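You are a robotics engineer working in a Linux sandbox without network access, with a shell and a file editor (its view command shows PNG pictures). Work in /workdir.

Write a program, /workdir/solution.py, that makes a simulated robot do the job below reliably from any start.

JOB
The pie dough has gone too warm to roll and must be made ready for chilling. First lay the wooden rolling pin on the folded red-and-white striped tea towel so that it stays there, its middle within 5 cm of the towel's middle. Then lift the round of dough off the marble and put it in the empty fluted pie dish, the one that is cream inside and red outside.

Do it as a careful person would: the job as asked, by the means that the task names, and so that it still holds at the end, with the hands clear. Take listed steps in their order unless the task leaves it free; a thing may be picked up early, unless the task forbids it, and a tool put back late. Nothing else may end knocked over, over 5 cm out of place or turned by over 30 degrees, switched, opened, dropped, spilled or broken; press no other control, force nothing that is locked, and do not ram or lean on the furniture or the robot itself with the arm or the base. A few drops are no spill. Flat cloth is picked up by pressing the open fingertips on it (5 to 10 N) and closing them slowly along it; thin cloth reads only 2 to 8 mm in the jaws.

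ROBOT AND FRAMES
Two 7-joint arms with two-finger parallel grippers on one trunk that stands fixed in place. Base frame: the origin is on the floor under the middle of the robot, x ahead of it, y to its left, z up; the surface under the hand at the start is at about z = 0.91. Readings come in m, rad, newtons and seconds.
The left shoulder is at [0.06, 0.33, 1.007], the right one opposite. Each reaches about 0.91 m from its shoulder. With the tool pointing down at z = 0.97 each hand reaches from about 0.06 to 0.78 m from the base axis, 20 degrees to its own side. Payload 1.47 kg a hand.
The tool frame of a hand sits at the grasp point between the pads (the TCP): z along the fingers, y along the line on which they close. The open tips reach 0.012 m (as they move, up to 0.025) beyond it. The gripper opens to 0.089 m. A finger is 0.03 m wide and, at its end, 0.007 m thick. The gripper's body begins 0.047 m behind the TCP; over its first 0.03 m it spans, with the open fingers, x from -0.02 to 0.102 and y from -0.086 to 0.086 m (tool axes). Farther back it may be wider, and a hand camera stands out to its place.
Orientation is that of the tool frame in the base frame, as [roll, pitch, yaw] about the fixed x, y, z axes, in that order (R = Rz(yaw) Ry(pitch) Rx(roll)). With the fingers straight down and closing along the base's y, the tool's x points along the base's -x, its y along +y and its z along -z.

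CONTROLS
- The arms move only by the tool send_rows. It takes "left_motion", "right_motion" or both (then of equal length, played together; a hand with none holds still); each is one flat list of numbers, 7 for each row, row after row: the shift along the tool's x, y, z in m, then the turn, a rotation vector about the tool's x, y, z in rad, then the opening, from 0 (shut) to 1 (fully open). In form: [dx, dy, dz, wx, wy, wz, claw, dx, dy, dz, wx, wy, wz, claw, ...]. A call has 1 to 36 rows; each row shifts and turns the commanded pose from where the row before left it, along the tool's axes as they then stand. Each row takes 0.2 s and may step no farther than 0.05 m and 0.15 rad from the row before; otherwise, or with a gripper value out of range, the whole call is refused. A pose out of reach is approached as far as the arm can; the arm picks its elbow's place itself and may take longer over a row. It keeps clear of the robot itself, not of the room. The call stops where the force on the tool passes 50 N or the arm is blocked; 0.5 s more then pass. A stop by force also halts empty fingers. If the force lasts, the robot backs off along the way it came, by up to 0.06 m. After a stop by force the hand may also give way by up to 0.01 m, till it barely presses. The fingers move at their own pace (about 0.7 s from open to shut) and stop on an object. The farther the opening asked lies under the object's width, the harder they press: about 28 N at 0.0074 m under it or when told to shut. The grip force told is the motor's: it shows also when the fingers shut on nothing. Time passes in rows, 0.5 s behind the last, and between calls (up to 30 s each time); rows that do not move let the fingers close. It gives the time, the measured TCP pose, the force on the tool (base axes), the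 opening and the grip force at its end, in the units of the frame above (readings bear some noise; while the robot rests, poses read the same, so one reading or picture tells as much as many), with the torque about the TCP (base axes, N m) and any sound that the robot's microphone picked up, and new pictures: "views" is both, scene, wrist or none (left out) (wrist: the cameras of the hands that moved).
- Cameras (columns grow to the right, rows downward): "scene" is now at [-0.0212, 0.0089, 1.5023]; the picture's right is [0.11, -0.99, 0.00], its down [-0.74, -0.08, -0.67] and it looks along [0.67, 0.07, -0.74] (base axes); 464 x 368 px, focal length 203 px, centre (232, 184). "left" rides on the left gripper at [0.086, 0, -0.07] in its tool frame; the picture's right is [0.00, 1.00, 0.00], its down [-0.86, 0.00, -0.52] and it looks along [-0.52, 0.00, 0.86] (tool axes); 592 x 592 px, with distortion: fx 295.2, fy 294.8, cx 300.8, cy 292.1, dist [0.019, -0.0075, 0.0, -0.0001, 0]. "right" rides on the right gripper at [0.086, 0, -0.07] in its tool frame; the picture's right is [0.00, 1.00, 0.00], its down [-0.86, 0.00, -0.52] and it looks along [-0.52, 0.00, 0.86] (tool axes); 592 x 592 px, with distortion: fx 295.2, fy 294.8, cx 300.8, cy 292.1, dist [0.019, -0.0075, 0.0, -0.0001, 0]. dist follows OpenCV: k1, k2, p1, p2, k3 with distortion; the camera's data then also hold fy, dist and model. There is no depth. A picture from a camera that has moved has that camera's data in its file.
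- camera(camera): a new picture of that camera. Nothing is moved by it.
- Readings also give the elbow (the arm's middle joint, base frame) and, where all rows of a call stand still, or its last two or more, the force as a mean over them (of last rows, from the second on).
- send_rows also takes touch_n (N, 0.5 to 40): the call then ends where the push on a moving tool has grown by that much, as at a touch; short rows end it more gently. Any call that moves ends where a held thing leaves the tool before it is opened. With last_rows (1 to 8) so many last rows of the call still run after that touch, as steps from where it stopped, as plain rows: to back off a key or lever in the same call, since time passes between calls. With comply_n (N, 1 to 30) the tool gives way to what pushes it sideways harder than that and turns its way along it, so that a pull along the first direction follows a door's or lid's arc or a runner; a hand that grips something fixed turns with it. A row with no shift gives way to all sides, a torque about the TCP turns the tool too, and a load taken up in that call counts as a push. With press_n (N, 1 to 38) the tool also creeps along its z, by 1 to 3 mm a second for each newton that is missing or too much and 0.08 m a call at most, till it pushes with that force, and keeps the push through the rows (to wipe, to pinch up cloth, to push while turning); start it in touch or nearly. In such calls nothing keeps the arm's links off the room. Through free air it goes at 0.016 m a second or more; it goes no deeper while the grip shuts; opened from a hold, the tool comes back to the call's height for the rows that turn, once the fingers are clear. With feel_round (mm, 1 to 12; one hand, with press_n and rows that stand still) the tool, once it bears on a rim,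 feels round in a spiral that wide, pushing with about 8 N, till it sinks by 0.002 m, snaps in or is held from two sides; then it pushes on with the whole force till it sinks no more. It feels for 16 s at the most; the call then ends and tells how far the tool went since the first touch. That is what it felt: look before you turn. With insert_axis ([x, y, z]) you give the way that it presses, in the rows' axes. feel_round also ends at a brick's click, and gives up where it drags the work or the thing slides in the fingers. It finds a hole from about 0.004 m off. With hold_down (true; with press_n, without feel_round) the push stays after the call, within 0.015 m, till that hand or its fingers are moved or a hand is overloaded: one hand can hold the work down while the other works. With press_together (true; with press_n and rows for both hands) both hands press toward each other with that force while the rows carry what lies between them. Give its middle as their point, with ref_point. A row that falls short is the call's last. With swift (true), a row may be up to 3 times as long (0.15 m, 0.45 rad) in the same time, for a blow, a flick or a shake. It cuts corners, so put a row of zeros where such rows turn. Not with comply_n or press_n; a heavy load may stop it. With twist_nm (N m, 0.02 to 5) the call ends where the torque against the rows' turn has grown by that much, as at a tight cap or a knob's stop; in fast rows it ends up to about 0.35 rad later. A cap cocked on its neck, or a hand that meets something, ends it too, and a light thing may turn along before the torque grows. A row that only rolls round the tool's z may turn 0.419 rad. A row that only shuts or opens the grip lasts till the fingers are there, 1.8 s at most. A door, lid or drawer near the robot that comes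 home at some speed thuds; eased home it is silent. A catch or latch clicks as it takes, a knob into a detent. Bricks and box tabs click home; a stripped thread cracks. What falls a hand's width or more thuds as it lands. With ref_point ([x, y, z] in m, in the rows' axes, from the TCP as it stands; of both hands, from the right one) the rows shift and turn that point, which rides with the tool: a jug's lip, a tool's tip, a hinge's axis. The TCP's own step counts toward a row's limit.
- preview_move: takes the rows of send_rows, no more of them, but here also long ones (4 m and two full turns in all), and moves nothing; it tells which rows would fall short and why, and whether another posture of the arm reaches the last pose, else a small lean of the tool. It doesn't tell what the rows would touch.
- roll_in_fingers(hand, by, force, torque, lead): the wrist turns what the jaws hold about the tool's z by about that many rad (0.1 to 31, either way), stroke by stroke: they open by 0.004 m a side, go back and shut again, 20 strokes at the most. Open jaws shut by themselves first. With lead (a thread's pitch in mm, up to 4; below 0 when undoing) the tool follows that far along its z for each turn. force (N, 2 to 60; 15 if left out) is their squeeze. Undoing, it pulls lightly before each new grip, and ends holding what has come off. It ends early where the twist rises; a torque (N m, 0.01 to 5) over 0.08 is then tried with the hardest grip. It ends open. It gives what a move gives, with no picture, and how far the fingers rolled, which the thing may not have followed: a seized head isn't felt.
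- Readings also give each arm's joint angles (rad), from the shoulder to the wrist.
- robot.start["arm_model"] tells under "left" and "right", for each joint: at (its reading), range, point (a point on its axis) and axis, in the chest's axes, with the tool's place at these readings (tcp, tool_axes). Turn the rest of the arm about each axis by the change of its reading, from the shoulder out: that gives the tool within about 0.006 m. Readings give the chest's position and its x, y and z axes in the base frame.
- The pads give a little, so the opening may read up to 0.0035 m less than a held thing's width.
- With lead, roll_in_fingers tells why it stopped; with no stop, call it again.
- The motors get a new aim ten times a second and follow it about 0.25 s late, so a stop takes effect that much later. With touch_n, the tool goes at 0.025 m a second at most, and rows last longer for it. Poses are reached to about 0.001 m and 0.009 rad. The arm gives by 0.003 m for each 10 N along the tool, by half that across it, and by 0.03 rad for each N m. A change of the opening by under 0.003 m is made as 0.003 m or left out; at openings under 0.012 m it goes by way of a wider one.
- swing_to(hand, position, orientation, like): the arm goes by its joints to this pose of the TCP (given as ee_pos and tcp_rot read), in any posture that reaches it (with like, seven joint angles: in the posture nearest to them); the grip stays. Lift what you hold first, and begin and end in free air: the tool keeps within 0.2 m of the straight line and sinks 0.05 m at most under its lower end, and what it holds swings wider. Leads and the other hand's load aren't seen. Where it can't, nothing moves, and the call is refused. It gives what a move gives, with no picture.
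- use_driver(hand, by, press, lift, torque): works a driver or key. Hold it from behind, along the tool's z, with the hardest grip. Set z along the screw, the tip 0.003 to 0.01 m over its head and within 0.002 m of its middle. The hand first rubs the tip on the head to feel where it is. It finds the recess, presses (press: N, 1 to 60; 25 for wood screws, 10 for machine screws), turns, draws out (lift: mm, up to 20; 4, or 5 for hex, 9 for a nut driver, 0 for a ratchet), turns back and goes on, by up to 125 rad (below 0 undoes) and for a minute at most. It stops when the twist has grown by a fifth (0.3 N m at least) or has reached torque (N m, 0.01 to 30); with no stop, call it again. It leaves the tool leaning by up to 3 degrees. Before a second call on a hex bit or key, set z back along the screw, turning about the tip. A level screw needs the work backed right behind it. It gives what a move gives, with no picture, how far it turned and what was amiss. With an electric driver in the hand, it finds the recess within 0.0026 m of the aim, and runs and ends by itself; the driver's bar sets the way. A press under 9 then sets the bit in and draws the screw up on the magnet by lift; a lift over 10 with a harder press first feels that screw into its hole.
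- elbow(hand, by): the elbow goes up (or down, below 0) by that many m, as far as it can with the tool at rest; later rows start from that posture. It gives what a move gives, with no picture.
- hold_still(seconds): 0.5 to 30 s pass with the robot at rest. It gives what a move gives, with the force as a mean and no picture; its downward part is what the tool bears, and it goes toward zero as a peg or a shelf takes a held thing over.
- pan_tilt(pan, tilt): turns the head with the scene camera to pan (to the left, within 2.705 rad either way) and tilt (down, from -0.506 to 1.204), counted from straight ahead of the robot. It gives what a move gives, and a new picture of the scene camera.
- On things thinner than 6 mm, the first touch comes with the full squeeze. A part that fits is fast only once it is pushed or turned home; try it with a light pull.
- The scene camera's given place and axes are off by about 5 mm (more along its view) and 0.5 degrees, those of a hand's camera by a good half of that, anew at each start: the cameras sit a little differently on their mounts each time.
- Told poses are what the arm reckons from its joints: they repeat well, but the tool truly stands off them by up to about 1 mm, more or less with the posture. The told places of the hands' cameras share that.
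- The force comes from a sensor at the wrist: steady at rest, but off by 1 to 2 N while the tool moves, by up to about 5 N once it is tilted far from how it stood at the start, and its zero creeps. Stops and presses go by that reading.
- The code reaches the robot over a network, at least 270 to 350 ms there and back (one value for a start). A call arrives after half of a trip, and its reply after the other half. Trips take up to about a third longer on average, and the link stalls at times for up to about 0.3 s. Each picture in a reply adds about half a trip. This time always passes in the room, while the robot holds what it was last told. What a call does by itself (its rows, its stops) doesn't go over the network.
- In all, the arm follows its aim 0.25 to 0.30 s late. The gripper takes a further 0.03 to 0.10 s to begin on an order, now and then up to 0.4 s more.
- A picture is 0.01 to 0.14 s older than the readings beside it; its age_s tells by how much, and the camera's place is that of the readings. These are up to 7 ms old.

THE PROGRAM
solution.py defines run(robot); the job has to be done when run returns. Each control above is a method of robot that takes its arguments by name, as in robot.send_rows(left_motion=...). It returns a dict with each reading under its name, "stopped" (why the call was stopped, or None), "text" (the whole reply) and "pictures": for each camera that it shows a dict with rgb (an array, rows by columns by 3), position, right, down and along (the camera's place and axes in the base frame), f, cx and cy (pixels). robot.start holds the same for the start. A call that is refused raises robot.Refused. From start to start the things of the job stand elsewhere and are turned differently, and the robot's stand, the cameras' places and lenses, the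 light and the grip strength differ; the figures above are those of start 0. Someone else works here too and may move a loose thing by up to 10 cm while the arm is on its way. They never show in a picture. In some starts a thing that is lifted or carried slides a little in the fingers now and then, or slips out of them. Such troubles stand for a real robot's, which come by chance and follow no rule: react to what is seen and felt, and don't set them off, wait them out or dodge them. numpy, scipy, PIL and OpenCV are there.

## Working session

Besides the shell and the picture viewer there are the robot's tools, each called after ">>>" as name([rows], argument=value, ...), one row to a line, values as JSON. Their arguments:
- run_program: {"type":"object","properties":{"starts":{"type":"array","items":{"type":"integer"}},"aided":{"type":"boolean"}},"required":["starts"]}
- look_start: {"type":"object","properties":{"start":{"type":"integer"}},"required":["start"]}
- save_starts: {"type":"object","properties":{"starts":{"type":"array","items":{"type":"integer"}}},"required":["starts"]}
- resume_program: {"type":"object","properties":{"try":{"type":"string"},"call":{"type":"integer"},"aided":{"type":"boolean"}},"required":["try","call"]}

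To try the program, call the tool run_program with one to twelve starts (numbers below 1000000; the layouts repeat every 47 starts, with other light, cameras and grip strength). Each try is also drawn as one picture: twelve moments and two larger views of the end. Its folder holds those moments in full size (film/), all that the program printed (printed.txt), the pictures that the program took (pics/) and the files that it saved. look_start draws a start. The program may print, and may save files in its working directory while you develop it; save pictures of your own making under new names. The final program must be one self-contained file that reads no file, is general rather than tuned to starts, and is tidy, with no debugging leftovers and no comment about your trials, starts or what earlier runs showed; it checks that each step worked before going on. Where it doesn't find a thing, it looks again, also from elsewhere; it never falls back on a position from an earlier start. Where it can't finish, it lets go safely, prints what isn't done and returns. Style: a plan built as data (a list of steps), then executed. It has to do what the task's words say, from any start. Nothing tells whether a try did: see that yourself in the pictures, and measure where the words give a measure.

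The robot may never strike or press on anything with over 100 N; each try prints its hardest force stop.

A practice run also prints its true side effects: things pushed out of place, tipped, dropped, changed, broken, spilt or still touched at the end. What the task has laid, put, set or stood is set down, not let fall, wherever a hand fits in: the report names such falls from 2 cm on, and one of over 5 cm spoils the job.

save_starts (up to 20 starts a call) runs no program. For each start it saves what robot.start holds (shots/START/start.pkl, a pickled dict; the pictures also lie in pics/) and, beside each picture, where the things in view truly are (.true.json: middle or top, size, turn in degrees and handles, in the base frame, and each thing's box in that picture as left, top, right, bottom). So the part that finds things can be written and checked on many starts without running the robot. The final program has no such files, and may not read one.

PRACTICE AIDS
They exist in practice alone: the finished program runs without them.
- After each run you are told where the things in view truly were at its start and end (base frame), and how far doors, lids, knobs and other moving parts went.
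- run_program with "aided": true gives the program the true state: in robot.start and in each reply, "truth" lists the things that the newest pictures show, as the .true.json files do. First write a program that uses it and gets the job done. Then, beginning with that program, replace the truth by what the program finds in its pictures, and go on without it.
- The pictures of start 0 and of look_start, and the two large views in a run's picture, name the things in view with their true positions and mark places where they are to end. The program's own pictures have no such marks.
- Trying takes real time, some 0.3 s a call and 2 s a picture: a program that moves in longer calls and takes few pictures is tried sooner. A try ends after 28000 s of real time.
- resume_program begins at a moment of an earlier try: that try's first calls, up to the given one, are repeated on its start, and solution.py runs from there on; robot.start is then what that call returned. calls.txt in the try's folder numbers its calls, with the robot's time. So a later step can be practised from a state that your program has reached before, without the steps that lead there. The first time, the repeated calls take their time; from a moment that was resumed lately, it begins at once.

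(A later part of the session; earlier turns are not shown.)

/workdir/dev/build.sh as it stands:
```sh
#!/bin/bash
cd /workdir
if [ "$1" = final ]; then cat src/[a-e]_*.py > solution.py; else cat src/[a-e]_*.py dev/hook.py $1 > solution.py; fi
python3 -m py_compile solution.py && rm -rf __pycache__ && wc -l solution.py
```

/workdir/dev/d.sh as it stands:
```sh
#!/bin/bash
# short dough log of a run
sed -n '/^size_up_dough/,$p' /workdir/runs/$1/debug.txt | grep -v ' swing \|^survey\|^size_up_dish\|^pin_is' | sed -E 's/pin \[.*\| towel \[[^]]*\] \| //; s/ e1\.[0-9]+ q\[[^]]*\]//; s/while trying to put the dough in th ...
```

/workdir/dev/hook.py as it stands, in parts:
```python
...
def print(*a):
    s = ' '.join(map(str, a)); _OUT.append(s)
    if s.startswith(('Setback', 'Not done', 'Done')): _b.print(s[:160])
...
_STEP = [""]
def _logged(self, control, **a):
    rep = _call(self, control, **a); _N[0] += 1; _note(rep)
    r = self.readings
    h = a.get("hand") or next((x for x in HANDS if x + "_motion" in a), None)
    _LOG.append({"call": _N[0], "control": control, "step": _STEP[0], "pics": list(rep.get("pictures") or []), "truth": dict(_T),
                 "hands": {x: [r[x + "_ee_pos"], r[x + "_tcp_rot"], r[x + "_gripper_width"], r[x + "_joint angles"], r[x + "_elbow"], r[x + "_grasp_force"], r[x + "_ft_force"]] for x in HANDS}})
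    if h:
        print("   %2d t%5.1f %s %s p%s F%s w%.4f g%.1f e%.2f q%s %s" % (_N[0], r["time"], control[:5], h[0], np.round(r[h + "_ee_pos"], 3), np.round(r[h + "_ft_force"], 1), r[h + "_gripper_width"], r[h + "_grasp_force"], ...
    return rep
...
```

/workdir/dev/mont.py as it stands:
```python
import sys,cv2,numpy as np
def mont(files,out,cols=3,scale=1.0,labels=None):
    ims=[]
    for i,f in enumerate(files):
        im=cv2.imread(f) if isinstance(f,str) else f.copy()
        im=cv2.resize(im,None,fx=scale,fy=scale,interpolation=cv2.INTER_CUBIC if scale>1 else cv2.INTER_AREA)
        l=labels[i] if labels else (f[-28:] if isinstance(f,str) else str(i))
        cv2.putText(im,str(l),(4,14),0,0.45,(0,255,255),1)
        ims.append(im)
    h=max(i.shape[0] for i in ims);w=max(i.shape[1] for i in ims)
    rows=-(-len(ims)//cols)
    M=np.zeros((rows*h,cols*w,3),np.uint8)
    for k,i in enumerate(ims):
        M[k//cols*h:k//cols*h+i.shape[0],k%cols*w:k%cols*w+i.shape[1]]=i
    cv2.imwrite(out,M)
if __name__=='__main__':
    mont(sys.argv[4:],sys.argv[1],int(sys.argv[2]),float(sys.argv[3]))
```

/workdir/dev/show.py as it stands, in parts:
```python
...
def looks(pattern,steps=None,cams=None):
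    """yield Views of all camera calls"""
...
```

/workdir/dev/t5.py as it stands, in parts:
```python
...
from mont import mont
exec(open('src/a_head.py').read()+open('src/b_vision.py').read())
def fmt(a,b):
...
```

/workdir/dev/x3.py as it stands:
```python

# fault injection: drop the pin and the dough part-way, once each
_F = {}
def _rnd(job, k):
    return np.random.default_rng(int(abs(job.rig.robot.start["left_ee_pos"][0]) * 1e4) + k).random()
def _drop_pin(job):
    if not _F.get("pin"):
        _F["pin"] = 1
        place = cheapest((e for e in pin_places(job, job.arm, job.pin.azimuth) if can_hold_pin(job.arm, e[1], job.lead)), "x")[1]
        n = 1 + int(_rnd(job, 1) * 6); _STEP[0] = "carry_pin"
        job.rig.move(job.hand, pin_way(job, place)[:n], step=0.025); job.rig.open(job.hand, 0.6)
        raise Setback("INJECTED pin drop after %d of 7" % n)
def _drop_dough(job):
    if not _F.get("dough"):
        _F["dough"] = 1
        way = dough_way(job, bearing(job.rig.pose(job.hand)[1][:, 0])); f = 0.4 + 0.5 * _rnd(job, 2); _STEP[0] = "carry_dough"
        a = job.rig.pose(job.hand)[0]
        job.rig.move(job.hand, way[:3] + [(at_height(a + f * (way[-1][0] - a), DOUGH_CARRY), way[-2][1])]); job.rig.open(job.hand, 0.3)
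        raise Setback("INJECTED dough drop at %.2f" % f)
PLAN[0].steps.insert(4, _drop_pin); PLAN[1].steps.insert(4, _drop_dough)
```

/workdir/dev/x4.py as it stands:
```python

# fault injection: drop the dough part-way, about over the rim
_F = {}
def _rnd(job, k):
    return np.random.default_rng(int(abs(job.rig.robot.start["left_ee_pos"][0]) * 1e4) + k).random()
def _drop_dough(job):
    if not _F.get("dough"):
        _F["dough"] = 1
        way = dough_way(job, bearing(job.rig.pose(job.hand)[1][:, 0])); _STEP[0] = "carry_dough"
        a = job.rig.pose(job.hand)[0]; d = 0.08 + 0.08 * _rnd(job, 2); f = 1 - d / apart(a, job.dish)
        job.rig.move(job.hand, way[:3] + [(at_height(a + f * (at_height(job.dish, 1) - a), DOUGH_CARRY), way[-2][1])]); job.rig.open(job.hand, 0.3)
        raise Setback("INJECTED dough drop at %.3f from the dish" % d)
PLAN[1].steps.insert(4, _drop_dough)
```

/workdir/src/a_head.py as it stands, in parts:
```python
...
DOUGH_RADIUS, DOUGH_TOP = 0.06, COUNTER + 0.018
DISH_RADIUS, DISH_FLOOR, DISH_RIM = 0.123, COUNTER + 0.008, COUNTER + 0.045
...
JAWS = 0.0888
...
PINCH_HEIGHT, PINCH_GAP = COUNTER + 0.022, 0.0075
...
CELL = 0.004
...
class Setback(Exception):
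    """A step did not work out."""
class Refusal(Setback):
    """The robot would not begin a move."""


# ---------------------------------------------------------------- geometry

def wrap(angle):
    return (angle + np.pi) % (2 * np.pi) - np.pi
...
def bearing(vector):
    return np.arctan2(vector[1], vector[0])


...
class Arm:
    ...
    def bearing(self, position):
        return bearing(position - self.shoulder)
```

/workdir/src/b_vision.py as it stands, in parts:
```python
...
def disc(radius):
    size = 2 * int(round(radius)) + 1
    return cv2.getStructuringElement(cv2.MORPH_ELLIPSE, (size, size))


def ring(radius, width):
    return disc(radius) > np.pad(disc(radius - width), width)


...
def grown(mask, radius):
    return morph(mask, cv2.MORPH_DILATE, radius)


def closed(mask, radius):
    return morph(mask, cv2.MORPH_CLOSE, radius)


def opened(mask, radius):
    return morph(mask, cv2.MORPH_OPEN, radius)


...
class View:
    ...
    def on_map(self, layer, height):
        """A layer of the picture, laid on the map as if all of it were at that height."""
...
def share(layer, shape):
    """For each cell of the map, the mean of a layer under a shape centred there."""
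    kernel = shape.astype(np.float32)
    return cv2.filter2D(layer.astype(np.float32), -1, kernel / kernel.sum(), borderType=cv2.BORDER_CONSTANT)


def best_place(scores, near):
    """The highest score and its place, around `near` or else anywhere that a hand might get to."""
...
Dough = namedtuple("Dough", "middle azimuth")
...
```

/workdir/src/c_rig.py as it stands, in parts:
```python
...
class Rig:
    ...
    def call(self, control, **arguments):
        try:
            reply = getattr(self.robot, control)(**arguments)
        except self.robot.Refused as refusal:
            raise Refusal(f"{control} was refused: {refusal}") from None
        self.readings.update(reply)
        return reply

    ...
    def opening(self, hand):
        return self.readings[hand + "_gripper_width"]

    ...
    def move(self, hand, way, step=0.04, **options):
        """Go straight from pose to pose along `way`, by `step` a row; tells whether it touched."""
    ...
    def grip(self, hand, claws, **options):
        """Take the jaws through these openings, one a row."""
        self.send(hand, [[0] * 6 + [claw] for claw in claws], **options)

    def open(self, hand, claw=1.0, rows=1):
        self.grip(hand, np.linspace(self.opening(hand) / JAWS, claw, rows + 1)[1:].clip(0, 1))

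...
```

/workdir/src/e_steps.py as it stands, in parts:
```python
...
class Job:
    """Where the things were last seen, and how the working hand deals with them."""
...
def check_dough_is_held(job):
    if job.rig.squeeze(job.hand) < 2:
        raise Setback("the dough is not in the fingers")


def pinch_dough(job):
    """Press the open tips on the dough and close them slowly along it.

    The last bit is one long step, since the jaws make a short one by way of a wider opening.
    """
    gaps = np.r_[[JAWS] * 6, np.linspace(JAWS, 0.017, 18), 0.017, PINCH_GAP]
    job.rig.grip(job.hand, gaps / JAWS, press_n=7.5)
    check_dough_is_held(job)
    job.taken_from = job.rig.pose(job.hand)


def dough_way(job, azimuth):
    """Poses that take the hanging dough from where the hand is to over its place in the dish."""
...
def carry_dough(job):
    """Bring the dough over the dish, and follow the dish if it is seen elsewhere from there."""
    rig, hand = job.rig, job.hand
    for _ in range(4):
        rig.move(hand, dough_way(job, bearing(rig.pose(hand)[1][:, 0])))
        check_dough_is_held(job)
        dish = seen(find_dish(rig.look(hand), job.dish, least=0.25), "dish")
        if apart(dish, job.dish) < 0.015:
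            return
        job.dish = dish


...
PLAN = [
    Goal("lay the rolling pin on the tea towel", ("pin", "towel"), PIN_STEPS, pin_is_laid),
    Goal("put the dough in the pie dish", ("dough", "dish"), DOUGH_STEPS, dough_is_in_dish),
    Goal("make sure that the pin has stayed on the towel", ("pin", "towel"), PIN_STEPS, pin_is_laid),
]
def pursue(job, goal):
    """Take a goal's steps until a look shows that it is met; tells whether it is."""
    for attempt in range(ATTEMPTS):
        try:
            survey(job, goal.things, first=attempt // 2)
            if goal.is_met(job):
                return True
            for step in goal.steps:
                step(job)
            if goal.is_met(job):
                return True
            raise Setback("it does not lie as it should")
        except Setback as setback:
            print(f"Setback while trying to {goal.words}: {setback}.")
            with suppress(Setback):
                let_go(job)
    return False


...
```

```bash
cd /workdir && cat > dev/x5.py <<'E'

def _resume(robot, hand):
    robot.start.update(_MODEL) if "arm_model" not in robot.start else None
    job = Job(robot); job.hand = hand; job.rig.claws[hand] = PINCH_GAP / JAWS
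    return job
def _poll(rig, hand, n):
    out = []
    for _ in range(n):
        r = rig.robot.hold_still(seconds=0.5)
        out.append("%.1f:%.1f/%.0f/%.1f" % (r["time"], 1000 * r[hand + "_gripper_width"], r[hand + "_grasp_force"], r[hand + "_ft_force"][2]))
    print(" ".join(out))
def _run(robot):
    job = _resume(robot, "right"); rig = job.rig
    job.dish = np.array([0.496, 0.284, DISH_FLOOR]); job.pitch = 0.0
    job.dough = Dough(np.array([0.66, -0.08, DOUGH_TOP]), 1.57)
    _STEP[0] = "carry_dough"
    try:
        _poll(rig, "right", 8)
        for pose in dough_way(job, bearing(rig.pose("right")[1][:, 0])):
            rig.move("right", [pose]); _poll(rig, "right", 4)
    except Setback as s:
        print("Setback", s)
    _b.print("\n".join(_OUT))
E
cat dev/model.py dev/x5.py > dev/xx.py; dev/build.sh dev/xx.py; for s in 2 3 5 6 7 8; do echo == $s; grep -B3 -A1 "left the tool" runs/017_start$s/debug.txt | grep send_ | cut -c1-110; done
```

```text
1099 solution.py
== 2
== 3
   36 t 75.7 send_ l p[ 0.611 -0.076  0.943] F[ 0.3 -0.3  7.4] w0.0088 g10.8 e1.17 q[ 0.6  0.8  0.1  1.  -0.  
   37 t 78.1 send_ l p[0.592 0.023 1.036] F[ 0.2 -0.1 -0.2] w0.0076 g0.0 e1.24 q[ 0.5  0.5  0.1  1.2 -0.   1.5
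   38 t 81.0 send_ l p[0.592 0.023 1.037] F[0.4 0.  0.4] w0.0884 g0.1 e1.24 q[ 0.5  0.5  0.1  1.2 -0.   1.5 -0
== 5
   37 t 79.4 send_ r p[ 0.569 -0.23   0.943] F[-0.5  0.1  7.2] w0.0103 g10.3 e1.28 q[-0.   0.2  0.2  1.9 -0.1 
   38 t 81.4 send_ r p[ 0.542 -0.147  1.041] F[-0.3 -0.7 -0.1] w0.0068 g0.2 e1.29 q[ 0.1  0.1  0.3  1.7 -0.   
   39 t 84.3 send_ r p[ 0.543 -0.148  1.041] F[-0.2  0.1 -0.1] w0.0889 g0.0 e1.29 q[ 0.1  0.1  0.3  1.7 -0.   
== 6
   36 t 71.2 send_ l p[ 0.611 -0.076  0.942] F[-0.1  0.1  7.6] w0.0091 g11.9 e1.18 q[ 0.5  0.8  0.1  1.  -0.  
   37 t 73.0 send_ l p[ 0.596 -0.013  1.028] F[-0.2  0.  -0.7] w0.0079 g0.1 e1.22 q[ 0.5  0.6  0.1  1.1 -0.   
   38 t 75.8 send_ l p[ 0.595 -0.014  1.028] F[-0.1  0.  -0.4] w0.0888 g0.0 e1.22 q[ 0.5  0.6  0.1  1.  -0.   
== 7
   36 t 77.5 send_ l p[ 0.657 -0.079  0.944] F[0.3 0.8 7.4] w0.0088 g11.3 e1.17 q[ 0.5  0.8  0.1  1.   0.   1.
   37 t 80.0 send_ l p[0.618 0.039 1.039] F[ 0.   0.3 -0.1] w0.0080 g0.0 e1.25 q[ 0.4  0.5  0.1  1.3  0.   1.3
   38 t 82.9 send_ l p[0.618 0.039 1.039] F[ 0.2  0.  -0.2] w0.0887 g0.1 e1.25 q[ 0.4  0.5  0.1  1.3  0.   1.3
== 8
```

>>> resume_program(try="025_start23", call=35, aided=true)

```text
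start 23: the program ran to its end; ended at 126 s after 33 calls; force stops 0; side effects: dough is still touched; picture: runs/029_start23/film.png
truly, at the start (base frame, m): rolling pin middle [0.664, -0.131, 0.942], turned -92.0 degrees; folded tea towel middle [0.882, -0.086, 0.918], turned 96.0 degrees; pie dough middle [0.662, -0.079, 0.918]; pie dish middle [0.501, 0.287, 0.932], turned 94.0 degrees
truly, at the end (base frame, m): pie dough middle [0.472, 0.261, 0.998]; pie dish middle [0.501, 0.287, 0.932], turned 94.0 degrees; baking unit top drawer middle [0.631, 0.04, 0.744], slid to 0.0 (shut 0.0, open 0.42); egg wash ramekin middle [0.79, 0.475, 0.933], turned -90.0 degrees; pastry strip middle [0.486, 0.696, 0.916]; pastry strip middle [0.533, 0.696, 0.916]
truly, parts that move: baking unit top drawer slides from 0 (shut) to 420 (open) mm: 0 at the start, 0 to 0 on the way, 0 at the end
82.0:10.8/12/7.1 83.2:10.8/11/7.1 84.5:10.8/11/7.2 85.9:10.4/10/7.2 87.2:10.4/10/6.9 88.5:10.4/10/7.1 89.8:10.4/10/7.2 91.1:10.4/10/7.1
    1 t 92.1 send_ r p[ 0.661 -0.08   0.949] F[ 0.2  0.1 -1.7] w0.0100 g8.9 e1.20 q[ 0.2  0.7  0.3  1.1 -0.2  1.3 -1.1] 
93.4:9.6/8/-1.3 94.7:9.6/8/-1.2 96.0:9.6/8/-1.1 97.3:9.6/8/-1.2
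    2 t 98.5 send_ r p[ 0.661 -0.08   0.987] F[ 0.3  0.4 -1.2] w0.0092 g7.5 e1.20 q[ 0.2  0.7  0.3  1.  -0.2  1.4 -1.1] 
99.8:9.2/7/-1.7 101.1:9.2/6/-1.8 102.4:9.2/7/-2.2 103.7:8.8/7/-2.1
    3 t105.1 send_ r p[ 0.626 -0.011  1.042] F[ 0.5  0.  -2.9] w0.0088 g6.5 e1.20 q[ 0.4  0.7  0.3  0.8 -0.1  1.6 -1. ] 
106.4:8.8/6/-2.0 107.7:8.8/6/-2.3 109.0:8.8/5/-2.1 110.3:8.8/6/-2.1
    4 t112.7 send_ r p[0.555 0.128 1.046] F[ 0.2  0.  -2.5] w0.0088 g5.7 e1.20 q[ 0.5  0.7  0.3  0.9 -0.1  1.5 -0.7] 
114.0:8.8/5/-2.4 115.3:8.8/6/-2.5 116.6:8.8/6/-2.5 117.9:8.8/5/-2.3
    5 t120.3 send_ r p[0.473 0.252 1.045] F[ 0.1 -0.2 -2.3] w0.0088 g5.2 e1.18 q[ 0.8  0.8  0.4  0.8 -0.1  1.4 -0.5] 
121.6:8.4/5/-2.5 122.9:8.4/5/-2.7 124.2:8.4/5/-2.4 125.6:8.4/5/-2.5
```

```bash
cd /workdir && for r in 018 019 020 021 022; do echo == $r; cat runs/${r}_start7/debug.txt 2>/dev/null | cut -c1-210 | sed -E 's/ e1\.[0-9]+ q\[[^]]*\]//' | head -14; done; echo; for f in runs/0{17,23,24,25}_*/debug.txt; do grep -B1 -A1 "^pinch_dough" $f | grep send_ | sed -E 's/.* t *([0-9.]+) send_ (.).* w([0-9.]+) g([0-9.]+).*\] ?(stopped)?.*/\2 t\1 w\3 g\4 \5/' | tr '\n' '|' | sed "s#^#$(basename $(dirname $f)) #"; echo; done | cut -c1-170
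```

```text
== 018
== 019
== 020
== 021
== 022

017_start2 r t79.8 w0.0108 g9.4 |r t83.3 w0.0094 g4.3 |
017_start3 l t75.7 w0.0088 g10.8 |l t78.1 w0.0076 g0.0 stopped|l t110.9 w0.0092 g15.5 |l t115.2 w0.0080 g12.5 |
017_start5 r t79.4 w0.0103 g10.3 |r t81.4 w0.0068 g0.2 stopped|r t116.7 w0.0112 g12.9 |r t120.2 w0.0099 g9.2 |
017_start6 l t71.2 w0.0091 g11.9 |l t73.0 w0.0079 g0.1 stopped|l t102.7 w0.0113 g15.5 |l t106.1 w0.0101 g9.4 |
017_start7 l t77.5 w0.0088 g11.3 |l t80.0 w0.0080 g0.0 stopped|l t111.1 w0.0109 g19.6 |l t114.6 w0.0095 g11.3 |
017_start8 l t74.5 w0.0109 g9.2 |l t78.4 w0.0088 g4.3 |
023_start10 r t81.7 w0.0108 g15.3 |r t85.7 w0.0096 g7.8 |
023_start11 l t74.0 w0.0115 g14.0 |l t77.9 w0.0096 g7.7 |
023_start12 l t75.1 w0.0086 g16.6 |l t78.9 w0.0072 g10.9 |
023_start13 l t79.4 w0.0127 g14.5 |l t84.0 w0.0093 g6.7 |
023_start14 l t79.5 w0.0116 g12.8 |l t83.7 w0.0093 g7.2 |
023_start17 r t81.5 w0.0112 g17.0 |r t85.5 w0.0059 g19.7 |
024_start19 r t115.7 w0.0112 g13.7 |r t118.8 w0.0096 g8.0 |
024_start20 l t122.3 w0.0108 g14.5 |l t125.4 w0.0097 g7.9 |
024_start21 r t121.3 w0.0096 g26.6 |r t124.8 w0.0089 g10.7 |
024_start22 r t117.3 w0.0116 g13.7 |r t119.8 w0.0100 g9.5 |r t152.2 w0.0124 g15.0 |r t155.1 w0.0108 g9.9 |
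024_start23 r t113.8 w0.0124 g15.1 |r t116.5 w0.0104 g8.8 |l t146.0 w0.0120 g14.1 |l t148.9 w0.0104 g11.4 |
025_start15 l t79.2 w0.0123 g14.5 |l t82.1 w0.0100 g8.3 |l t117.3 w0.0123 g12.4 |l t120.2 w0.0108 g8.9 |
025_start20 l t85.5 w0.0100 g13.8 |l t88.5 w0.0084 g9.2 |l t121.3 w0.0076 g10.1 |l t123.8 w0.0065 g6.8 |
025_start23 r t80.7 w0.0116 g13.1 |r t83.3 w0.0068 g0.0 stopped|l t113.8 w0.0116 g14.6 |l t116.2 w0.0104 g11.0 |
025_start25 l t75.6 w0.0124 g15.2 |l t79.7 w0.0097 g5.6 |l t110.3 w0.0115 g12.2 |l t112.7 w0.0101 g8.8 |
025_start26 r t92.0 w0.0109 g12.6 |r t95.1 w0.0091 g8.8 |r t133.8 w0.0104 g12.1 |r t136.5 w0.0091 g8.7 |r t191.8 w0.0675 g0.0 stopped|r t236.3 w0.0675 g0.1 stopped|
025_start27 l t75.1 w0.0099 g25.8 |l t77.8 w0.0088 g11.0 |l t107.7 w0.0764 g0.5 stopped|l t142.2 w0.0515 g0.5 stopped|l t172.4 w0.0796 g0.1 stopped|
```

```bash
cd /workdir && for r in 018 019 020 021 022; do echo == $r; cut -c1-200 runs/${r}_start7/printed.txt | head -16; done; ls dev
```

```text
== 018
    1 t 79.8 send_ l p[ 0.656 -0.078  0.949] F[ 0.2  0.4 -0.4] w0.0109 g0.1 e1.17 q[ 0.5  0.8  0.1  0.9  0.   1.2 -0.5] stopped in row 4 (left hand): the held thing left the tool; the commanded pose i
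stopped in row 4 (left hand): the held thing left the tool; the commanded pose is now the measured one
== 019
start t77.50 z0.9436 w0.0088 g11.2 Fz7.4 (0.919, 0.945) 
hold t78.90 z0.9435 w0.0083 g9.3 Fz7.3 (0.919, 0.948) 
hold t80.20 z0.9434 w0.0053 g21.3 Fz7.2 (0.919, 0.951) 
tiny t81.50 z0.9434 w0.0080 g6.2 Fz6.4 (0.919, 0.954) 
tiny t82.60 z0.9433 w0.0080 g6.1 Fz6.3 (0.919, 0.955) 
tiny t83.70 z0.9435 w0.0077 g6.4 Fz5.4 (0.919, 0.956) 
up t85.10 z0.9444 w0.0077 g5.7 Fz1.7 (0.919, 0.96) 
up t86.40 z0.9495 w0.0071 g5.0 Fz-1.4 (0.921, 0.967) 
up t87.70 z0.9551 w0.0071 g4.6 Fz-1.5 (0.923, 0.975) 
up t89.00 z0.9613 w0.0071 g4.4 Fz-2.3 (0.925, 0.983) 
up t90.30 z0.9671 w0.0068 g4.6 Fz-2.1 (0.927, 0.99) 
up t91.70 z0.9731 w0.0068 g3.4 Fz-2.0 (0.93, 0.997) 
up t93.00 z0.9788 w0.0068 g3.9 Fz-2.2 (0.933, 1.004) 
up t94.30 z0.9847 w0.0068 g3.5 Fz-1.9 (0.936, 1.012) 
== 020
start t77.50 z0.9436 w0.0088 g11.2 Fz7.4 
time: 77.5
left_ee_pos: [0.6569, -0.0788, 0.9436]
left_tcp_rot: [-3.134, -0.216, -1.04]
left_ft_force: [0.3, 0.8, 7.4]
left_mean force: [-0.42, 0.73, 6.87]
left_moment: [-0.06, 0.02, 0.0]
left_gripper
Traceback (most recent call last):
  File "solution.py", line 1077, in run
    for k in range(7): P('cam',robot.camera(camera='scene'))
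                       ~^^^^^^^^^^^^^^^^^^^^^^^^^^^^^^^^^^^^
== 021
tiny dt1.10 z0.9436 w0.0083 g9.2 Fz6.8 
tiny dt1.90 z0.9433 w0.0080 g7.1 Fz6.6 
tiny dt1.10 z0.9434 w0.0080 g6.8 Fz6.2 
tiny dt1.10 z0.9434 w0.0080 g6.5 Fz6.1 
tiny dt1.00 z0.9436 w0.0077 g6.4 Fz5.2 
hold dt1.40 z0.9436 w0.0077 g7.0 Fz5.3 
hold dt1.40 z0.9436 w0.0077 g6.2 Fz5.3 
hold dt1.40 z0.9436 w0.0077 g6.4 Fz5.4 
tiny dt1.10 z0.9436 w0.0077 g6.1 Fz5.3 
open dt3.00 z1.0253 w0.0624 g0.0 Fz-1.2 
ramp dt4.00 z1.0263 w0.0068 g0.0 Fz0.0 
tiny dt1.10 z1.0263 w0.0068 g0.2 Fz-0.1 
tiny dt1.10 z1.0272 w0.0068 g0.0 Fz-0.2 
hold dt1.40 z1.0272 w0.0068 g0.1 Fz0.0 
hold dt1.30 z1.0272 w0.0068 g0.1 Fz-0.3 
tiny dt1.10 z1.0272 w0.0068 g0.0 Fz-0.2 
== 022
    1 t 75.6 send_ l p[ 0.657 -0.079  0.944] F[0.  1.  7.5] w0.0068 g15.6 e [0.663, -0.08, 0.919] 0.944 0.915
    2 t 77.1 send_ l p[ 0.656 -0.078  0.981] F[ 0.1  0.6 -2.5] w0.0053 g13. [0.659, -0.08, 0.942] 0.988 0.925
    3 t 79.6 send_ l p[0.612 0.06  1.045] F[ 0.   0.1 -2.1] w0.0044 g13.1 e [0.613, 0.057, 0.996] 1.061 0.968
    4 t 81.5 send_ l p[0.565 0.201 1.045] F[ 0.1  0.6 -1.9] w0.0044 g12.5 e [0.566, 0.198, 0.991] 1.066 0.958
    5 t 83.4 send_ l p[0.52  0.339 1.045] F[ 0.2  0.3 -2.3] w0.0041 g12.2 e [0.52, 0.336, 0.987] 1.069 0.95
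    7 t 89.2 send_ l p[0.519 0.34  1.045] F[ 0.2  0.2 -2.3] w0.0036 g12.2 e [0.517, 0.337, 0.975] 1.082 0.945
    9 t 94.2 send_ l p[0.519 0.34  1.046] F[ 0.   0.4 -1.7] w0.0032 g12.1 e [0.517, 0.338, 0.967] 1.094 0.929
   11 t 99.2 send_ l p[0.519 0.34  1.045] F[ 0.1  0.4 -1.9] w0.0032 g12.1 e [0.517, 0.338, 0.965] 1.095 0.925
   13 t102.1 send_ l p[0.52 0.34 0.96] F[-1.2  0.   8.6] w0.0036 g12.2 e1.3 [0.518, 0.338, 0.929] 0.98 0.921
   14 t105.5 send_ l p[0.519 0.34  0.961] F[ 0.1  0.3 -0.4] w0.0449 g0.0 e1 [0.518, 0.338, 0.93] 0.986 0.923
   15 t107.2 send_ l p[0.515 0.345 1.072] F[ 0.   0.1 -0.5] w0.0449 g0.1 e1.30 q[ 0.  -0.2 -0.1  1.9  0.2  1.3 -1.2] 
   16 t108.7 send_ l p[0.515 0.345 1.072] F[0.  0.1 0. ] w0.0887 g0.0 e1.30 q[ 0.  -0.2 -0.1  1.9  0.2  1.3 -1.2] 
   17 t111.1 swing l p[0.485 0.339 1.115] F[ 0.   0.4 -0.3] w0.0887 g0.1 e1 [0.518, 0.338, 0.93] 0.986 0.923
build.sh
common.py
d.sh
hook.py
last.sh
lib0.py
m1.png
m2.png
model.py
mont.py
show.py
sum.py
summ.py
t1.py
t2.py
t3.py
t4.py
t5.py
t6.py
t7.py
t8.py
t9.py
x1.py
x2.py
x3.py
x4.py
x5.py
xx.py
```

```bash
cd /workdir/dev && cat > t10.py <<'E'
from show import *
def fd(view, near, mode):
    dough = grown(opened(view.on_map(view.doughy, DISH_RIM), 1), 2)
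    inside = view.on_map(view.cream, DISH_RIM) & ~dough
    outside = view.on_map(view.marble | view.red | view.blue, DISH_RIM) & ~dough
    evidence = inside.astype(np.float32) - (outside & ~closed(inside, 0.03 / CELL))
    beyond = share(inside | dough if mode==0 else inside, ring((DISH_RADIUS + 0.028) / CELL, 4))
    return best_place(share(evidence, disc(DISH_RADIUS / CELL)) - beyond / 2, near)
for v in looks('017*,023*,024*,025*',['carry_dough']):
    out=[]
    for mode in (0,1):
        s,m=fd(v,v.C['dish'],mode); out.append('%.2f %s'%(s,np.round(1000*(m-v.C['dish'][:2])).astype(int)))
    print(v.name,*out,sep='  ',end=' | ')
E
python3 t10.py
```

```text
017_2@39  0.58 [0 5]  0.58 [0 5] | 017_3@54  0.65 [0 5]  0.67 [0 5] | 017_5@56  0.54 [1 3]  0.55 [1 3] | 017_6@54  0.65 [1 1]  0.68 [1 1] | 017_7@54  0.61 [-4 -1]  0.63 [-4 -1] | 017_8@38  0.63 [0 1]  0.64 [0 0] | 023_10@38  0.46 [-5  9]  0.55 [-5 14] | 023_11@37  0.64 [-1  0]  0.66 [-1  0] | 023_12@37  0.63 [1 2]  0.68 [1 2] | 023_13@37  0.59 [-1 -1]  0.61 [-1 -2] | 023_14@37  0.60 [2 3]  0.62 [2 3] | 023_17@40  0.64 [1 0]  0.64 [1 0] | 024_22@74  0.58 [-1  2]  0.60 [-1  2] | 024_23@73  0.60 [-3  5]  0.63 [-3  5] | 025_15@53  0.62 [ 3 -1]  0.64 [ 3 -1] | 025_20@55  0.44 [-3  2]  0.48 [-3  3] | 025_20@57  0.45 [-3  2]  0.50 [-3  2] | 025_23@51  0.59 [-5  3]  0.62 [-5  3] | 025_25@51  0.56 [ 2 -1]  0.59 [ 2 -1] | 025_26@55  0.18 [-6  0]  0.33 [-6  0] | 
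```

```bash
cd /workdir && cat > dev/edit.py <<'E'
def sub(f,a,b):
    f='/workdir/src/'+f; s=open(f).read(); assert s.count(a)==1,(f,a,s.count(a)); open(f,'w').write(s.replace(a,b))
E
cd dev && python3 - <<'E'
from edit import sub
sub('a_head.py','''    """The robot would not begin a move."""
''','''    """The robot would not begin a move."""


class Slip(Setback):
    """A move ended because the fingers lost hold of something."""
''')
sub('c_rig.py','''                return True
            if stopped:
                raise Setback(stopped)
''','''                return True
            if stopped:
                raise Slip(stopped) if "left the tool" in stopped else Setback(stopped)
''')
sub('c_rig.py','''[[0] * 6 + [claw] for claw in claws]''','''[[0] * 6 + [claw] for claw in np.clip(claws, 0, 1)]''')
sub('c_rig.py','''    def open(self, hand, claw=1.0, rows=1):
        self.grip(hand, np.linspace(self.opening(hand) / JAWS, claw, rows + 1)[1:].clip(0, 1))''','''    def open(self, hand, rows):
        self.grip(hand, np.linspace(self.opening(hand) / JAWS, 1, rows + 1)[1:])''')
sub('e_steps.py','''    """Press the open tips on the dough and close them slowly along it.

    The last bit is one long step, since the jaws make a short one by way of a wider opening.
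    """
    gaps = np.r_[[JAWS] * 6, np.linspace(JAWS, 0.017, 18), 0.017, PINCH_GAP]
    job.rig.grip(job.hand, gaps / JAWS, press_n=7.5)
    check_dough_is_held(job)
    job.taken_from = job.rig.pose(job.hand)
''','''    """Press the open tips on the dough and close them slowly along it, going on if they slip off something.

    The jaws make a small change by way of a wider opening. So the last bit is one long step,
    and they are given time to settle in the yielding dough while it still lies on the counter.
    """
    rig, hand = job.rig, job.hand
    for _ in range(5):
        start = max(rig.opening(hand), 0.017)
        closing = np.linspace(start, 0.017, 2 + int((start - 0.017) / 0.0044))
        with suppress(Slip):
            rig.grip(hand, np.r_[[start] * 6, closing, 0.017, PINCH_GAP] / JAWS, press_n=7.5)
            break
    rig.call("hold_still", seconds=6)
    check_dough_is_held(job)
    job.taken_from = rig.pose(hand)
''')
sub('e_steps.py','least=0.25), "dish")','least=0.1), "dish")')
E
cd .. && sed -i 's/h = a.get("hand") or next((x for x in HANDS if x + "_motion" in a), None)/h = a.get("hand") or next((x for x in HANDS if x + "_motion" in a), None) or (control == "hold_still" and min(HANDS, key=lambda x: r[x + "_ee_pos"][2]))/' dev/hook.py && sed -i 's/job.rig.open(job.hand, 0.3)/job.rig.grip(job.hand, [0.3])/; s/job.rig.open(job.hand, 0.6)/job.rig.grip(job.hand, [0.6])/' dev/x3.py dev/x4.py
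cat > dev/x6.py <<'E'

# provocation: narrow pinch
def _narrow(job): job.rig.grip(job.hand, [0.062 / JAWS])
PLAN[1].steps.insert(2, _narrow)
E
dev/build.sh dev/x6.py
```

```text
1089 solution.py
```

>>> run_program(starts=[3,5,6,7], aided=true)

```text
start 3: the program ran to its end; ended at 111 s after 49 calls; force stops 0; side effects: none; picture: runs/030_start3/film.png
truly, at the start (base frame, m): rolling pin middle [0.614, -0.131, 0.942], turned -92.0 degrees; folded tea towel middle [0.804, -0.198, 0.918], turned 151.0 degrees; pie dough middle [0.612, -0.079, 0.918]; pie dish middle [0.545, 0.313, 0.932], turned -92.0 degrees
truly, at the end (base frame, m): rolling pin middle [0.803, -0.193, 0.947], turned -146.0 degrees; folded tea towel middle [0.804, -0.198, 0.918], turned 152.0 degrees; pie dough middle [0.544, 0.314, 0.928]; pie dish middle [0.545, 0.313, 0.932], turned -92.0 degrees; front left hob knob middle [0.488, -0.628, 0.924], turned to 0.0 degrees (shut 0.0, open 180.0); pastry strip middle [0.436, 0.696, 0.916]; pastry strip middle [0.483, 0.696, 0.916]; back left hob knob middle [0.488, -0.718, 0.924], turned to 0.0 degrees (shut 0.0, open 180.0); pastry strip middle [0.527, 0.699, 0.916]; oven mode dial middle [0.324, -0.562, 0.817], turned to 0.0 degrees (shut 0.0, open 270.0)
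truly, parts that move: front left hob knob turns from 0 (shut) to 180 (open) degrees: 0 at the start, 0 to 0 on the way, 0 at the end; oven mode dial turns from 0 (shut) to 270 (open) degrees: 0 at the start, 0 to 0 on the way, 0 at the end; back left hob knob turns from 0 (shut) to 180 (open) degrees: 0 at the start, 0 to 0 on the way, 0 at the end; baking unit top drawer slides from 0 (shut) to 420 (open) mm: 0 at the start, 0 to 0 on the way, 0 at the end
Done.

start 5: the program ran to its end; ended at 118 s after 51 calls; force stops 0; side effects: none; picture: runs/030_start5/film.png
truly, at the start (base frame, m): rolling pin middle [0.564, -0.281, 0.942], turned -92.0 degrees; folded tea towel middle [0.9, -0.272, 0.918], turned 76.0 degrees; pie dough middle [0.562, -0.229, 0.918]; pie dish middle [0.458, 0.137, 0.932], turned 173.0 degrees
truly, at the end (base frame, m): rolling pin middle [0.906, -0.271, 0.947], turned -137.0 degrees; folded tea towel middle [0.9, -0.272, 0.918], turned 76.0 degrees; pie dough middle [0.457, 0.13, 0.928]; pie dish middle [0.458, 0.137, 0.932], turned 173.0 degrees; pastry strip middle [0.386, 0.546, 0.916]; pastry strip middle [0.433, 0.546, 0.916]; pastry strip middle [0.477, 0.549, 0.916]; pastry strip middle [0.526, 0.546, 0.916]; baking sheet middle [0.55, 0.548, 0.919], turned 0.0 degrees; front left hob knob middle [0.438, -0.778, 0.924], turned to 0.0 degrees (shut 0.0, open 180.0); pastry strip middle [0.574, 0.543, 0.916]
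truly, parts that move: front left hob knob turns from 0 (shut) to 180 (open) degrees: 0 at the start, 0 to 0 on the way, 0 at the end; baking unit top drawer slides from 0 (shut) to 420 (open) mm: 0 at the start, 0 to 0 on the way, 0 at the end
Done.

start 6: the program ran to its end; ended at 193 s after 83 calls; force stops 0; side effects: none; picture: runs/030_start6/film.png
truly, at the start (base frame, m): rolling pin middle [0.614, -0.131, 0.942], turned -92.0 degrees; folded tea towel middle [0.872, -0.036, 0.918], turned 145.0 degrees; pie dough middle [0.612, -0.079, 0.918]; pie dish middle [0.525, 0.298, 0.932], turned -163.0 degrees
truly, at the end (base frame, m): rolling pin middle [0.847, -0.062, 0.947], turned -127.0 degrees; folded tea towel middle [0.872, -0.036, 0.918], turned 145.0 degrees; pie dough middle [0.59, -0.031, 0.92]; pie dish middle [0.525, 0.298, 0.932], turned -163.0 degrees; front left hob knob middle [0.488, -0.628, 0.924], turned to 0.0 degrees (shut 0.0, open 180.0); pastry strip middle [0.436, 0.696, 0.916]; pastry strip middle [0.483, 0.696, 0.916]; back left hob knob middle [0.488, -0.718, 0.924], turned to 0.0 degrees (shut 0.0, open 180.0); pastry strip middle [0.527, 0.699, 0.916]; oven mode dial middle [0.324, -0.562, 0.817], turned to 0.0 degrees (shut 0.0, open 270.0)
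truly, parts that move: front left hob knob turns from 0 (shut) to 180 (open) degrees: 0 at the start, 0 to 0 on the way, 0 at the end; oven mode dial turns from 0 (shut) to 270 (open) degrees: 0 at the start, 0 to 0 on the way, 0 at the end; back left hob knob turns from 0 (shut) to 180 (open) degrees: 0 at the start, 0 to 0 on the way, 0 at the end; baking unit top drawer slides from 0 (shut) to 420 (open) mm: 0 at the start, 0 to 0 on the way, 0 at the end; baking unit middle drawer slides from 0 (shut) to 420 (open) mm: 0 at the start, 0 to 0 on the way, 0 at the end
Setback while trying to put the dough in the pie dish: stopped in row 5 (left hand): the held thing left the tool; the commanded pose is now the measured one.
Setback while trying to put the dough in the pie dish: stopped in row 5 (left hand): the held thing left the tool; the commanded pose is now the measured one.
Setback while trying to put the dough in the pie dish: stopped in row 6 (left hand): the held thing left the tool; the commanded pose is now the measured one.
Setback while trying to put the dough in the pie dish: the dough or the dish is out of reach.
Not done: put the dough in the pie dish; make sure that the pin has stayed on the towel.

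start 7: the program ran to its end; ended at 111 s after 49 calls; force stops 0; side effects: none; picture: runs/030_start7/film.png
truly, at the start (base frame, m): rolling pin middle [0.664, -0.131, 0.942], turned -92.0 degrees; folded tea towel middle [0.867, -0.08, 0.918], turned 36.0 degrees; pie dough middle [0.662, -0.079, 0.918]; pie dish middle [0.519, 0.34, 0.932], turned 105.0 degrees; front left hob knob middle [0.538, -0.628, 0.924], turned to 0.0 degrees (shut 0.0, open 180.0); back left hob knob middle [0.538, -0.718, 0.924], turned to 0.0 degrees (shut 0.0, open 180.0); oven mode dial middle [0.374, -0.562, 0.817], turned to 0.0 degrees (shut 0.0, open 270.0); back right hob knob middle [0.538, -0.808, 0.924], turned to 0.0 degrees (shut 0.0, open 180.0); front right hob knob middle [0.538, -0.898, 0.924], turned to 0.0 degrees (shut 0.0, open 180.0)
truly, at the end (base frame, m): rolling pin middle [0.863, -0.077, 0.947], turned -121.0 degrees; folded tea towel middle [0.867, -0.08, 0.918], turned 36.0 degrees; pie dough middle [0.517, 0.342, 0.928]; pie dish middle [0.519, 0.34, 0.932], turned 105.0 degrees; pastry strip middle [0.486, 0.696, 0.916]; front left hob knob middle [0.538, -0.628, 0.924], turned to 0.0 degrees (shut 0.0, open 180.0); pastry strip middle [0.533, 0.696, 0.916]; back left hob knob middle [0.538, -0.718, 0.924], turned to 0.0 degrees (shut 0.0, open 180.0); oven mode dial middle [0.374, -0.562, 0.817], turned to 0.0 degrees (shut 0.0, open 270.0)
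truly, parts that move: front left hob knob turns from 0 (shut) to 180 (open) degrees: 0 at the start, 0 to 0 on the way, 0 at the end; back left hob knob turns from 0 (shut) to 180 (open) degrees: 0 at the start, 0 to 0 on the way, 0 at the end; oven mode dial turns from 0 (shut) to 270 (open) degrees: 0 at the start, 0 to 0 on the way, 0 at the end; back right hob knob turns from 0 (shut) to 180 (open) degrees: 0 at the start, 0 to 0 on the way, 0 at the end; front right hob knob turns from 0 (shut) to 180 (open) degrees: 0 at the start, 0 to 0 on the way, 0 at the end; baking unit top drawer slides from 0 (shut) to 420 (open) mm: 0 at the start, 0 to 0 on the way, 0 at the end
Done.
```

```bash
cd /workdir; for s in 3 5 7; do echo == $s; dev/d.sh 030_start$s | grep send_'\|hold_' | sed -n 4,9p; done; echo == 6; dev/d.sh 030_start6; grep -n "set_pin_down\|carry_pin\|size_up_towel\|pin_is_laid\|size_up_pin" runs/030_start6/debug.txt | cut -c1-200
```

```text
== 3
   35 t 77.8 send_ l p[ 0.61  -0.076  0.943] F[0.5 0.4 7.7] w0.0097 g11.0 
   36 t 84.6 hold_ l p[ 0.61  -0.076  0.943] F[-0.5 -0.3  6.5] w0.0048 g18.3 
   37 t 88.2 send_ l p[0.538 0.316 1.042] F[ 0.   0.  -2.5] w0.0040 g17.2 
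   39 t 90.7 send_ l p[0.54  0.316 0.96 ] F[0.  0.3 1.7] w0.0036 g16.8 
   40 t 93.8 send_ l p[0.54  0.316 0.959] F[ 0.1  0.1 -0.3] w0.0888 g0.1 
   41 t 95.7 send_ l p[0.539 0.316 1.079] F[ 0.6 -0.1 -0.3] w0.0888 g0.0 
== 5
   36 t 82.2 send_ r p[ 0.567 -0.229  0.942] F[-0.8 -0.3  7.5] w0.0099 g10.5 
   37 t 89.0 hold_ r p[ 0.567 -0.228  0.942] F[-0.2 -0.2  7. ] w0.0088 g7.0 
   38 t 92.7 send_ r p[0.458 0.134 1.04 ] F[-0.2  0.1 -2.1] w0.0044 g16.8 
   40 t 95.1 send_ r p[0.461 0.133 0.96 ] F[0.3 0.3 1.5] w0.0040 g17.0 
   41 t 98.0 send_ r p[0.46  0.134 0.959] F[0.  0.  0.2] w0.0889 g0.2 
   42 t 99.8 send_ r p[0.46  0.133 1.08 ] F[-0.2  0.2 -0.4] w0.0889 g0.0 
== 7
   35 t 76.8 send_ l p[ 0.658 -0.079  0.944] F[-0.7  1.4  8. ] w0.0100 g11.7 
   36 t 83.7 hold_ l p[ 0.658 -0.078  0.943] F[0.3 0.4 6.9] w0.0048 g17.9 
   37 t 87.8 send_ l p[0.515 0.337 1.043] F[ 0.3  0.2 -2.1] w0.0041 g16.6 
   39 t 90.2 send_ l p[0.516 0.339 0.96 ] F[-0.2  0.4  1.2] w0.0036 g16.2 
   40 t 94.0 send_ l p[0.516 0.338 0.959] F[-0.3  0.4  0. ] w0.0887 g0.1 
   41 t 95.9 send_ l p[0.516 0.337 1.079] F[ 0.6  0.5 -0.4] w0.0887 g0.1 
== 6
size_up_dough@30 [0.1s] dough [-2  1] az95 ([0.612, -0.08, 0.918] top 0.932) | dish [-2  1] | lead 0.03
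   31 t 60.7 send_ l p[ 0.579 -0.069  1.123] F[-0.1 -0.2 -0.2] w0.0619 g0.1 
   32 t 63.0 send_ l p[ 0.591 -0.065  1.027] F[-0.1 -0.4 -0.6] w0.0619 g0.1 
   34 t 69.0 send_ l p[ 0.611 -0.079  0.943] F[-0.5 -0.1  2.3] w0.0624 g1.0 stopped in row 22 (left hand): the force on the tool changed by as much as
reach_for_dough@34 [0.1s] dough [-2  1] az95 ([0.612, -0.08, 0.918] top 0.932) | dish [-2  1] | pitch 2
   35 t 75.3 send_ l p[ 0.611 -0.078  0.942] F[ 0.3 -0.1  7.2] w0.0096 g10.7 
   36 t 82.1 hold_ l p[ 0.61  -0.079  0.942] F[ 0.  -0.2  7.2] w0.0091 g6.0 
pinch_dough@36 [0.1s] dough [-2  1] az95 ([0.612, -0.08, 0.919] top 0.947) | dish [-2  1] | pitch 2
   37 t 84.0 send_ l p[ 0.595 -0.009  1.035] F[-0.3 -0.3 -0.2] w0.0067 g0.0 stopped in row 5 (left hand): the held thing left the tool; the commanded 
carry_dough@37 [0.0s] dough [  7 -19] az95 ([0.603, -0.06, 0.919] top 0.951) | dish [-2  1] | pitch 0
Setback : stopped in row 5 (left hand): the held thing left the tool; the commanded pose is now the measured one.
   38 t 86.9 send_ l p[ 0.595 -0.01   1.036] F[-0.2 -0.4 -0.3] w0.0888 g0.0 
   39 t 88.5 send_ l p[ 0.585 -0.002  1.095] F[-0.1 -0.4 -0.3] w0.0888 g0.0 
dough_is_in_dish@42 [0.0s] dough [ -6 -10] az101 ([0.603, -0.06, 0.919] top 0.950) | dish [-1 -6] | pitch 0
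size_up_dough@46 [0.1s] dough [0 0] az100 ([0.603, -0.06, 0.919] top 0.950) | dish [-1  2] | pitch 0
   47 t 99.8 send_ l p[ 0.569 -0.05   1.122] F[-0.3 -0.3 -0.4] w0.0619 g0.0 
   48 t102.4 send_ l p[ 0.591 -0.051  1.028] F[-0.2  0.  -1. ] w0.0619 g0.1 
   50 t108.4 send_ l p[ 0.603 -0.062  0.941] F[ 0.  -0.3  2. ] w0.0619 g0.5 stopped in row 22 (left hand): the force on the tool changed by as much as
reach_for_dough@50 [0.1s] dough [0 0] az100 ([0.603, -0.06, 0.919] top 0.950) | dish [-1  2] | pitch 0
   51 t115.3 send_ l p[ 0.604 -0.062  0.942] F[ 0.  -0.2  7.5] w0.0079 g11.2 
   52 t122.1 hold_ l p[ 0.604 -0.062  0.942] F[ 0.1 -0.5  7.4] w0.0072 g9.2 
pinch_dough@52 [0.1s] dough [-1  1] az100 ([0.604, -0.061, 0.919] top 0.956) | dish [-1  2] | pitch 0
   53 t124.1 send_ l p[0.589 0.002 1.034] F[-0.1 -0.9 -0.4] w0.0084 g0.1 stopped in row 5 (left hand): the held thing left the tool; the commanded pos
carry_dough@53 [0.0s] dough [  6 -13] az100 ([0.597, -0.047, 0.92] top 0.959) | dish [-1  2] | pitch 0
Setback : stopped in row 5 (left hand): the held thing left the tool; the commanded pose is now the measured one.
   54 t126.9 send_ l p[0.589 0.002 1.034] F[-0.4 -0.6 -0.3] w0.0888 g0.0 
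   55 t128.6 send_ l p[0.582 0.006 1.094] F[-0.1 -0.2 -0.4] w0.0888 g0.0 
dough_is_in_dish@61 [0.0s] dough [ 5 -1] az92 ([0.597, -0.047, 0.92] top 0.958) | dish [-5  2] | pitch 0
size_up_dough@65 [0.1s] dough [-2 -1] az96 ([0.597, -0.047, 0.92] top 0.958) | dish [-3  1] | pitch 0
   66 t149.5 send_ l p[ 0.574 -0.029  1.123] F[-0.3 -0.8 -0.2] w0.0619 g0.0 
   67 t152.0 send_ l p[ 0.595 -0.048  1.03 ] F[ 0.1 -0.7  1.2] w0.0619 g0.0 
   69 t157.5 send_ l p[ 0.595 -0.047  0.936] F[-0.6 -0.2  7.7] w0.0629 g2.7 
reach_for_dough@69 [0.1s] dough [-2 -1] az96 ([0.597, -0.047, 0.919] top 0.958) | dish [-3  1] | pitch 0
   70 t162.5 send_ l p[ 0.596 -0.047  0.944] F[ 0.7 -0.3  8.2] w0.0096 g8.1 
   71 t169.3 hold_ l p[ 0.596 -0.047  0.943] F[1.  0.  7.4] w0.0089 g5.3 
pinch_dough@71 [0.1s] dough [-2 -1] az96 ([0.597, -0.047, 0.92] top 0.959) | dish [-3  1] | pitch 0
   72 t171.3 send_ l p[0.579 0.029 1.039] F[-0.4 -0.2  0. ] w0.0065 g0.0 stopped in row 6 (left hand): the held thing left the tool; the commanded pos
carry_dough@72 [0.0s] dough [  5 -17] az96 ([0.59, -0.031, 0.92] top 0.959) | dish [-3  1] | pitch 0
Setback : stopped in row 6 (left hand): the held thing left the tool; the commanded pose is now the measured one.
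   73 t174.2 send_ l p[0.579 0.029 1.039] F[-0.1 -0.5 -0.3] w0.0883 g0.0 
   74 t175.6 send_ l p[0.579 0.028 1.099] F[-0.3 -0.2 -0.2] w0.0883 g0.1 
dough_is_in_dish@80 [0.0s] dough [ 391 -480] az82 ([0.59, -0.031, 0.92] top 0.959) | dish [-5  2] | pitch 0
size_up_dough@82 [0.0s] dough [ 391 -480] az82 ([0.59, -0.031, 0.92] top 0.959) | dish [-2  1] | pitch 0
Setback : the dough or the dish is out of reach.
Not done: put the dough in the pie dish; make sure that the pin has stayed on the towel.
4:pin_is_laid@4 [0.0s] pin [ 2 -5 -2] az84.0 r0.0 (-92 z[0.905, 0.979]) | towel [-19  -5] | dough [-40  -2] az85 ([0.612, -0.079, 0.918] top 0.927) | dish [ 0 -5] | lead None
6:size_up_towel@8 [0.3s] pin [ 2 -5 -2] az84.0 r0.0 (-92 z[0.905, 0.979]) | towel [-3  3] | dough [-40  -2] az85 ([0.612, -0.079, 0.918] top 0.927) | dish [ 0 -5] | lead None
8:size_up_pin@10 [0.5s] pin [  2  13 -11] az88.7 r0.0 (-92 z[0.905, 0.979]) | towel [-3  3] | dough [ 357 -432] az85 ([0.612, -0.079, 0.918] top 0.927) | dish [ 0 -5] | lead 0.03
17:carry_pin@18 [0.2s] pin [ 21  31 -31] az53.8 r0.0 (-126 z[0.912, 1.047]) | towel [-3  3] | dough [ 357 -431] az85 ([0.612, -0.08, 0.918] top 0.932) | dish [ 0 -5] | lead 0.03
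21:set_pin_down@21 [0.0s] pin [22 29  1] az53.8 r0.0 (-127 z[0.925, 0.97]) | towel [-3  3] | dough [ 357 -431] az85 ([0.612, -0.08, 0.918] top 0.932) | dish [ 0 -5] | lead 0.03
23:pin_is_laid@23 [0.7s] pin [-1  4  1] az53.2 r0.0 (-127 z[0.925, 0.97]) | towel [-4  2] | dough [-1  0] az102 ([0.612, -0.08, 0.918] top 0.932) | dish [ 0 -5] | lead 0.03
```

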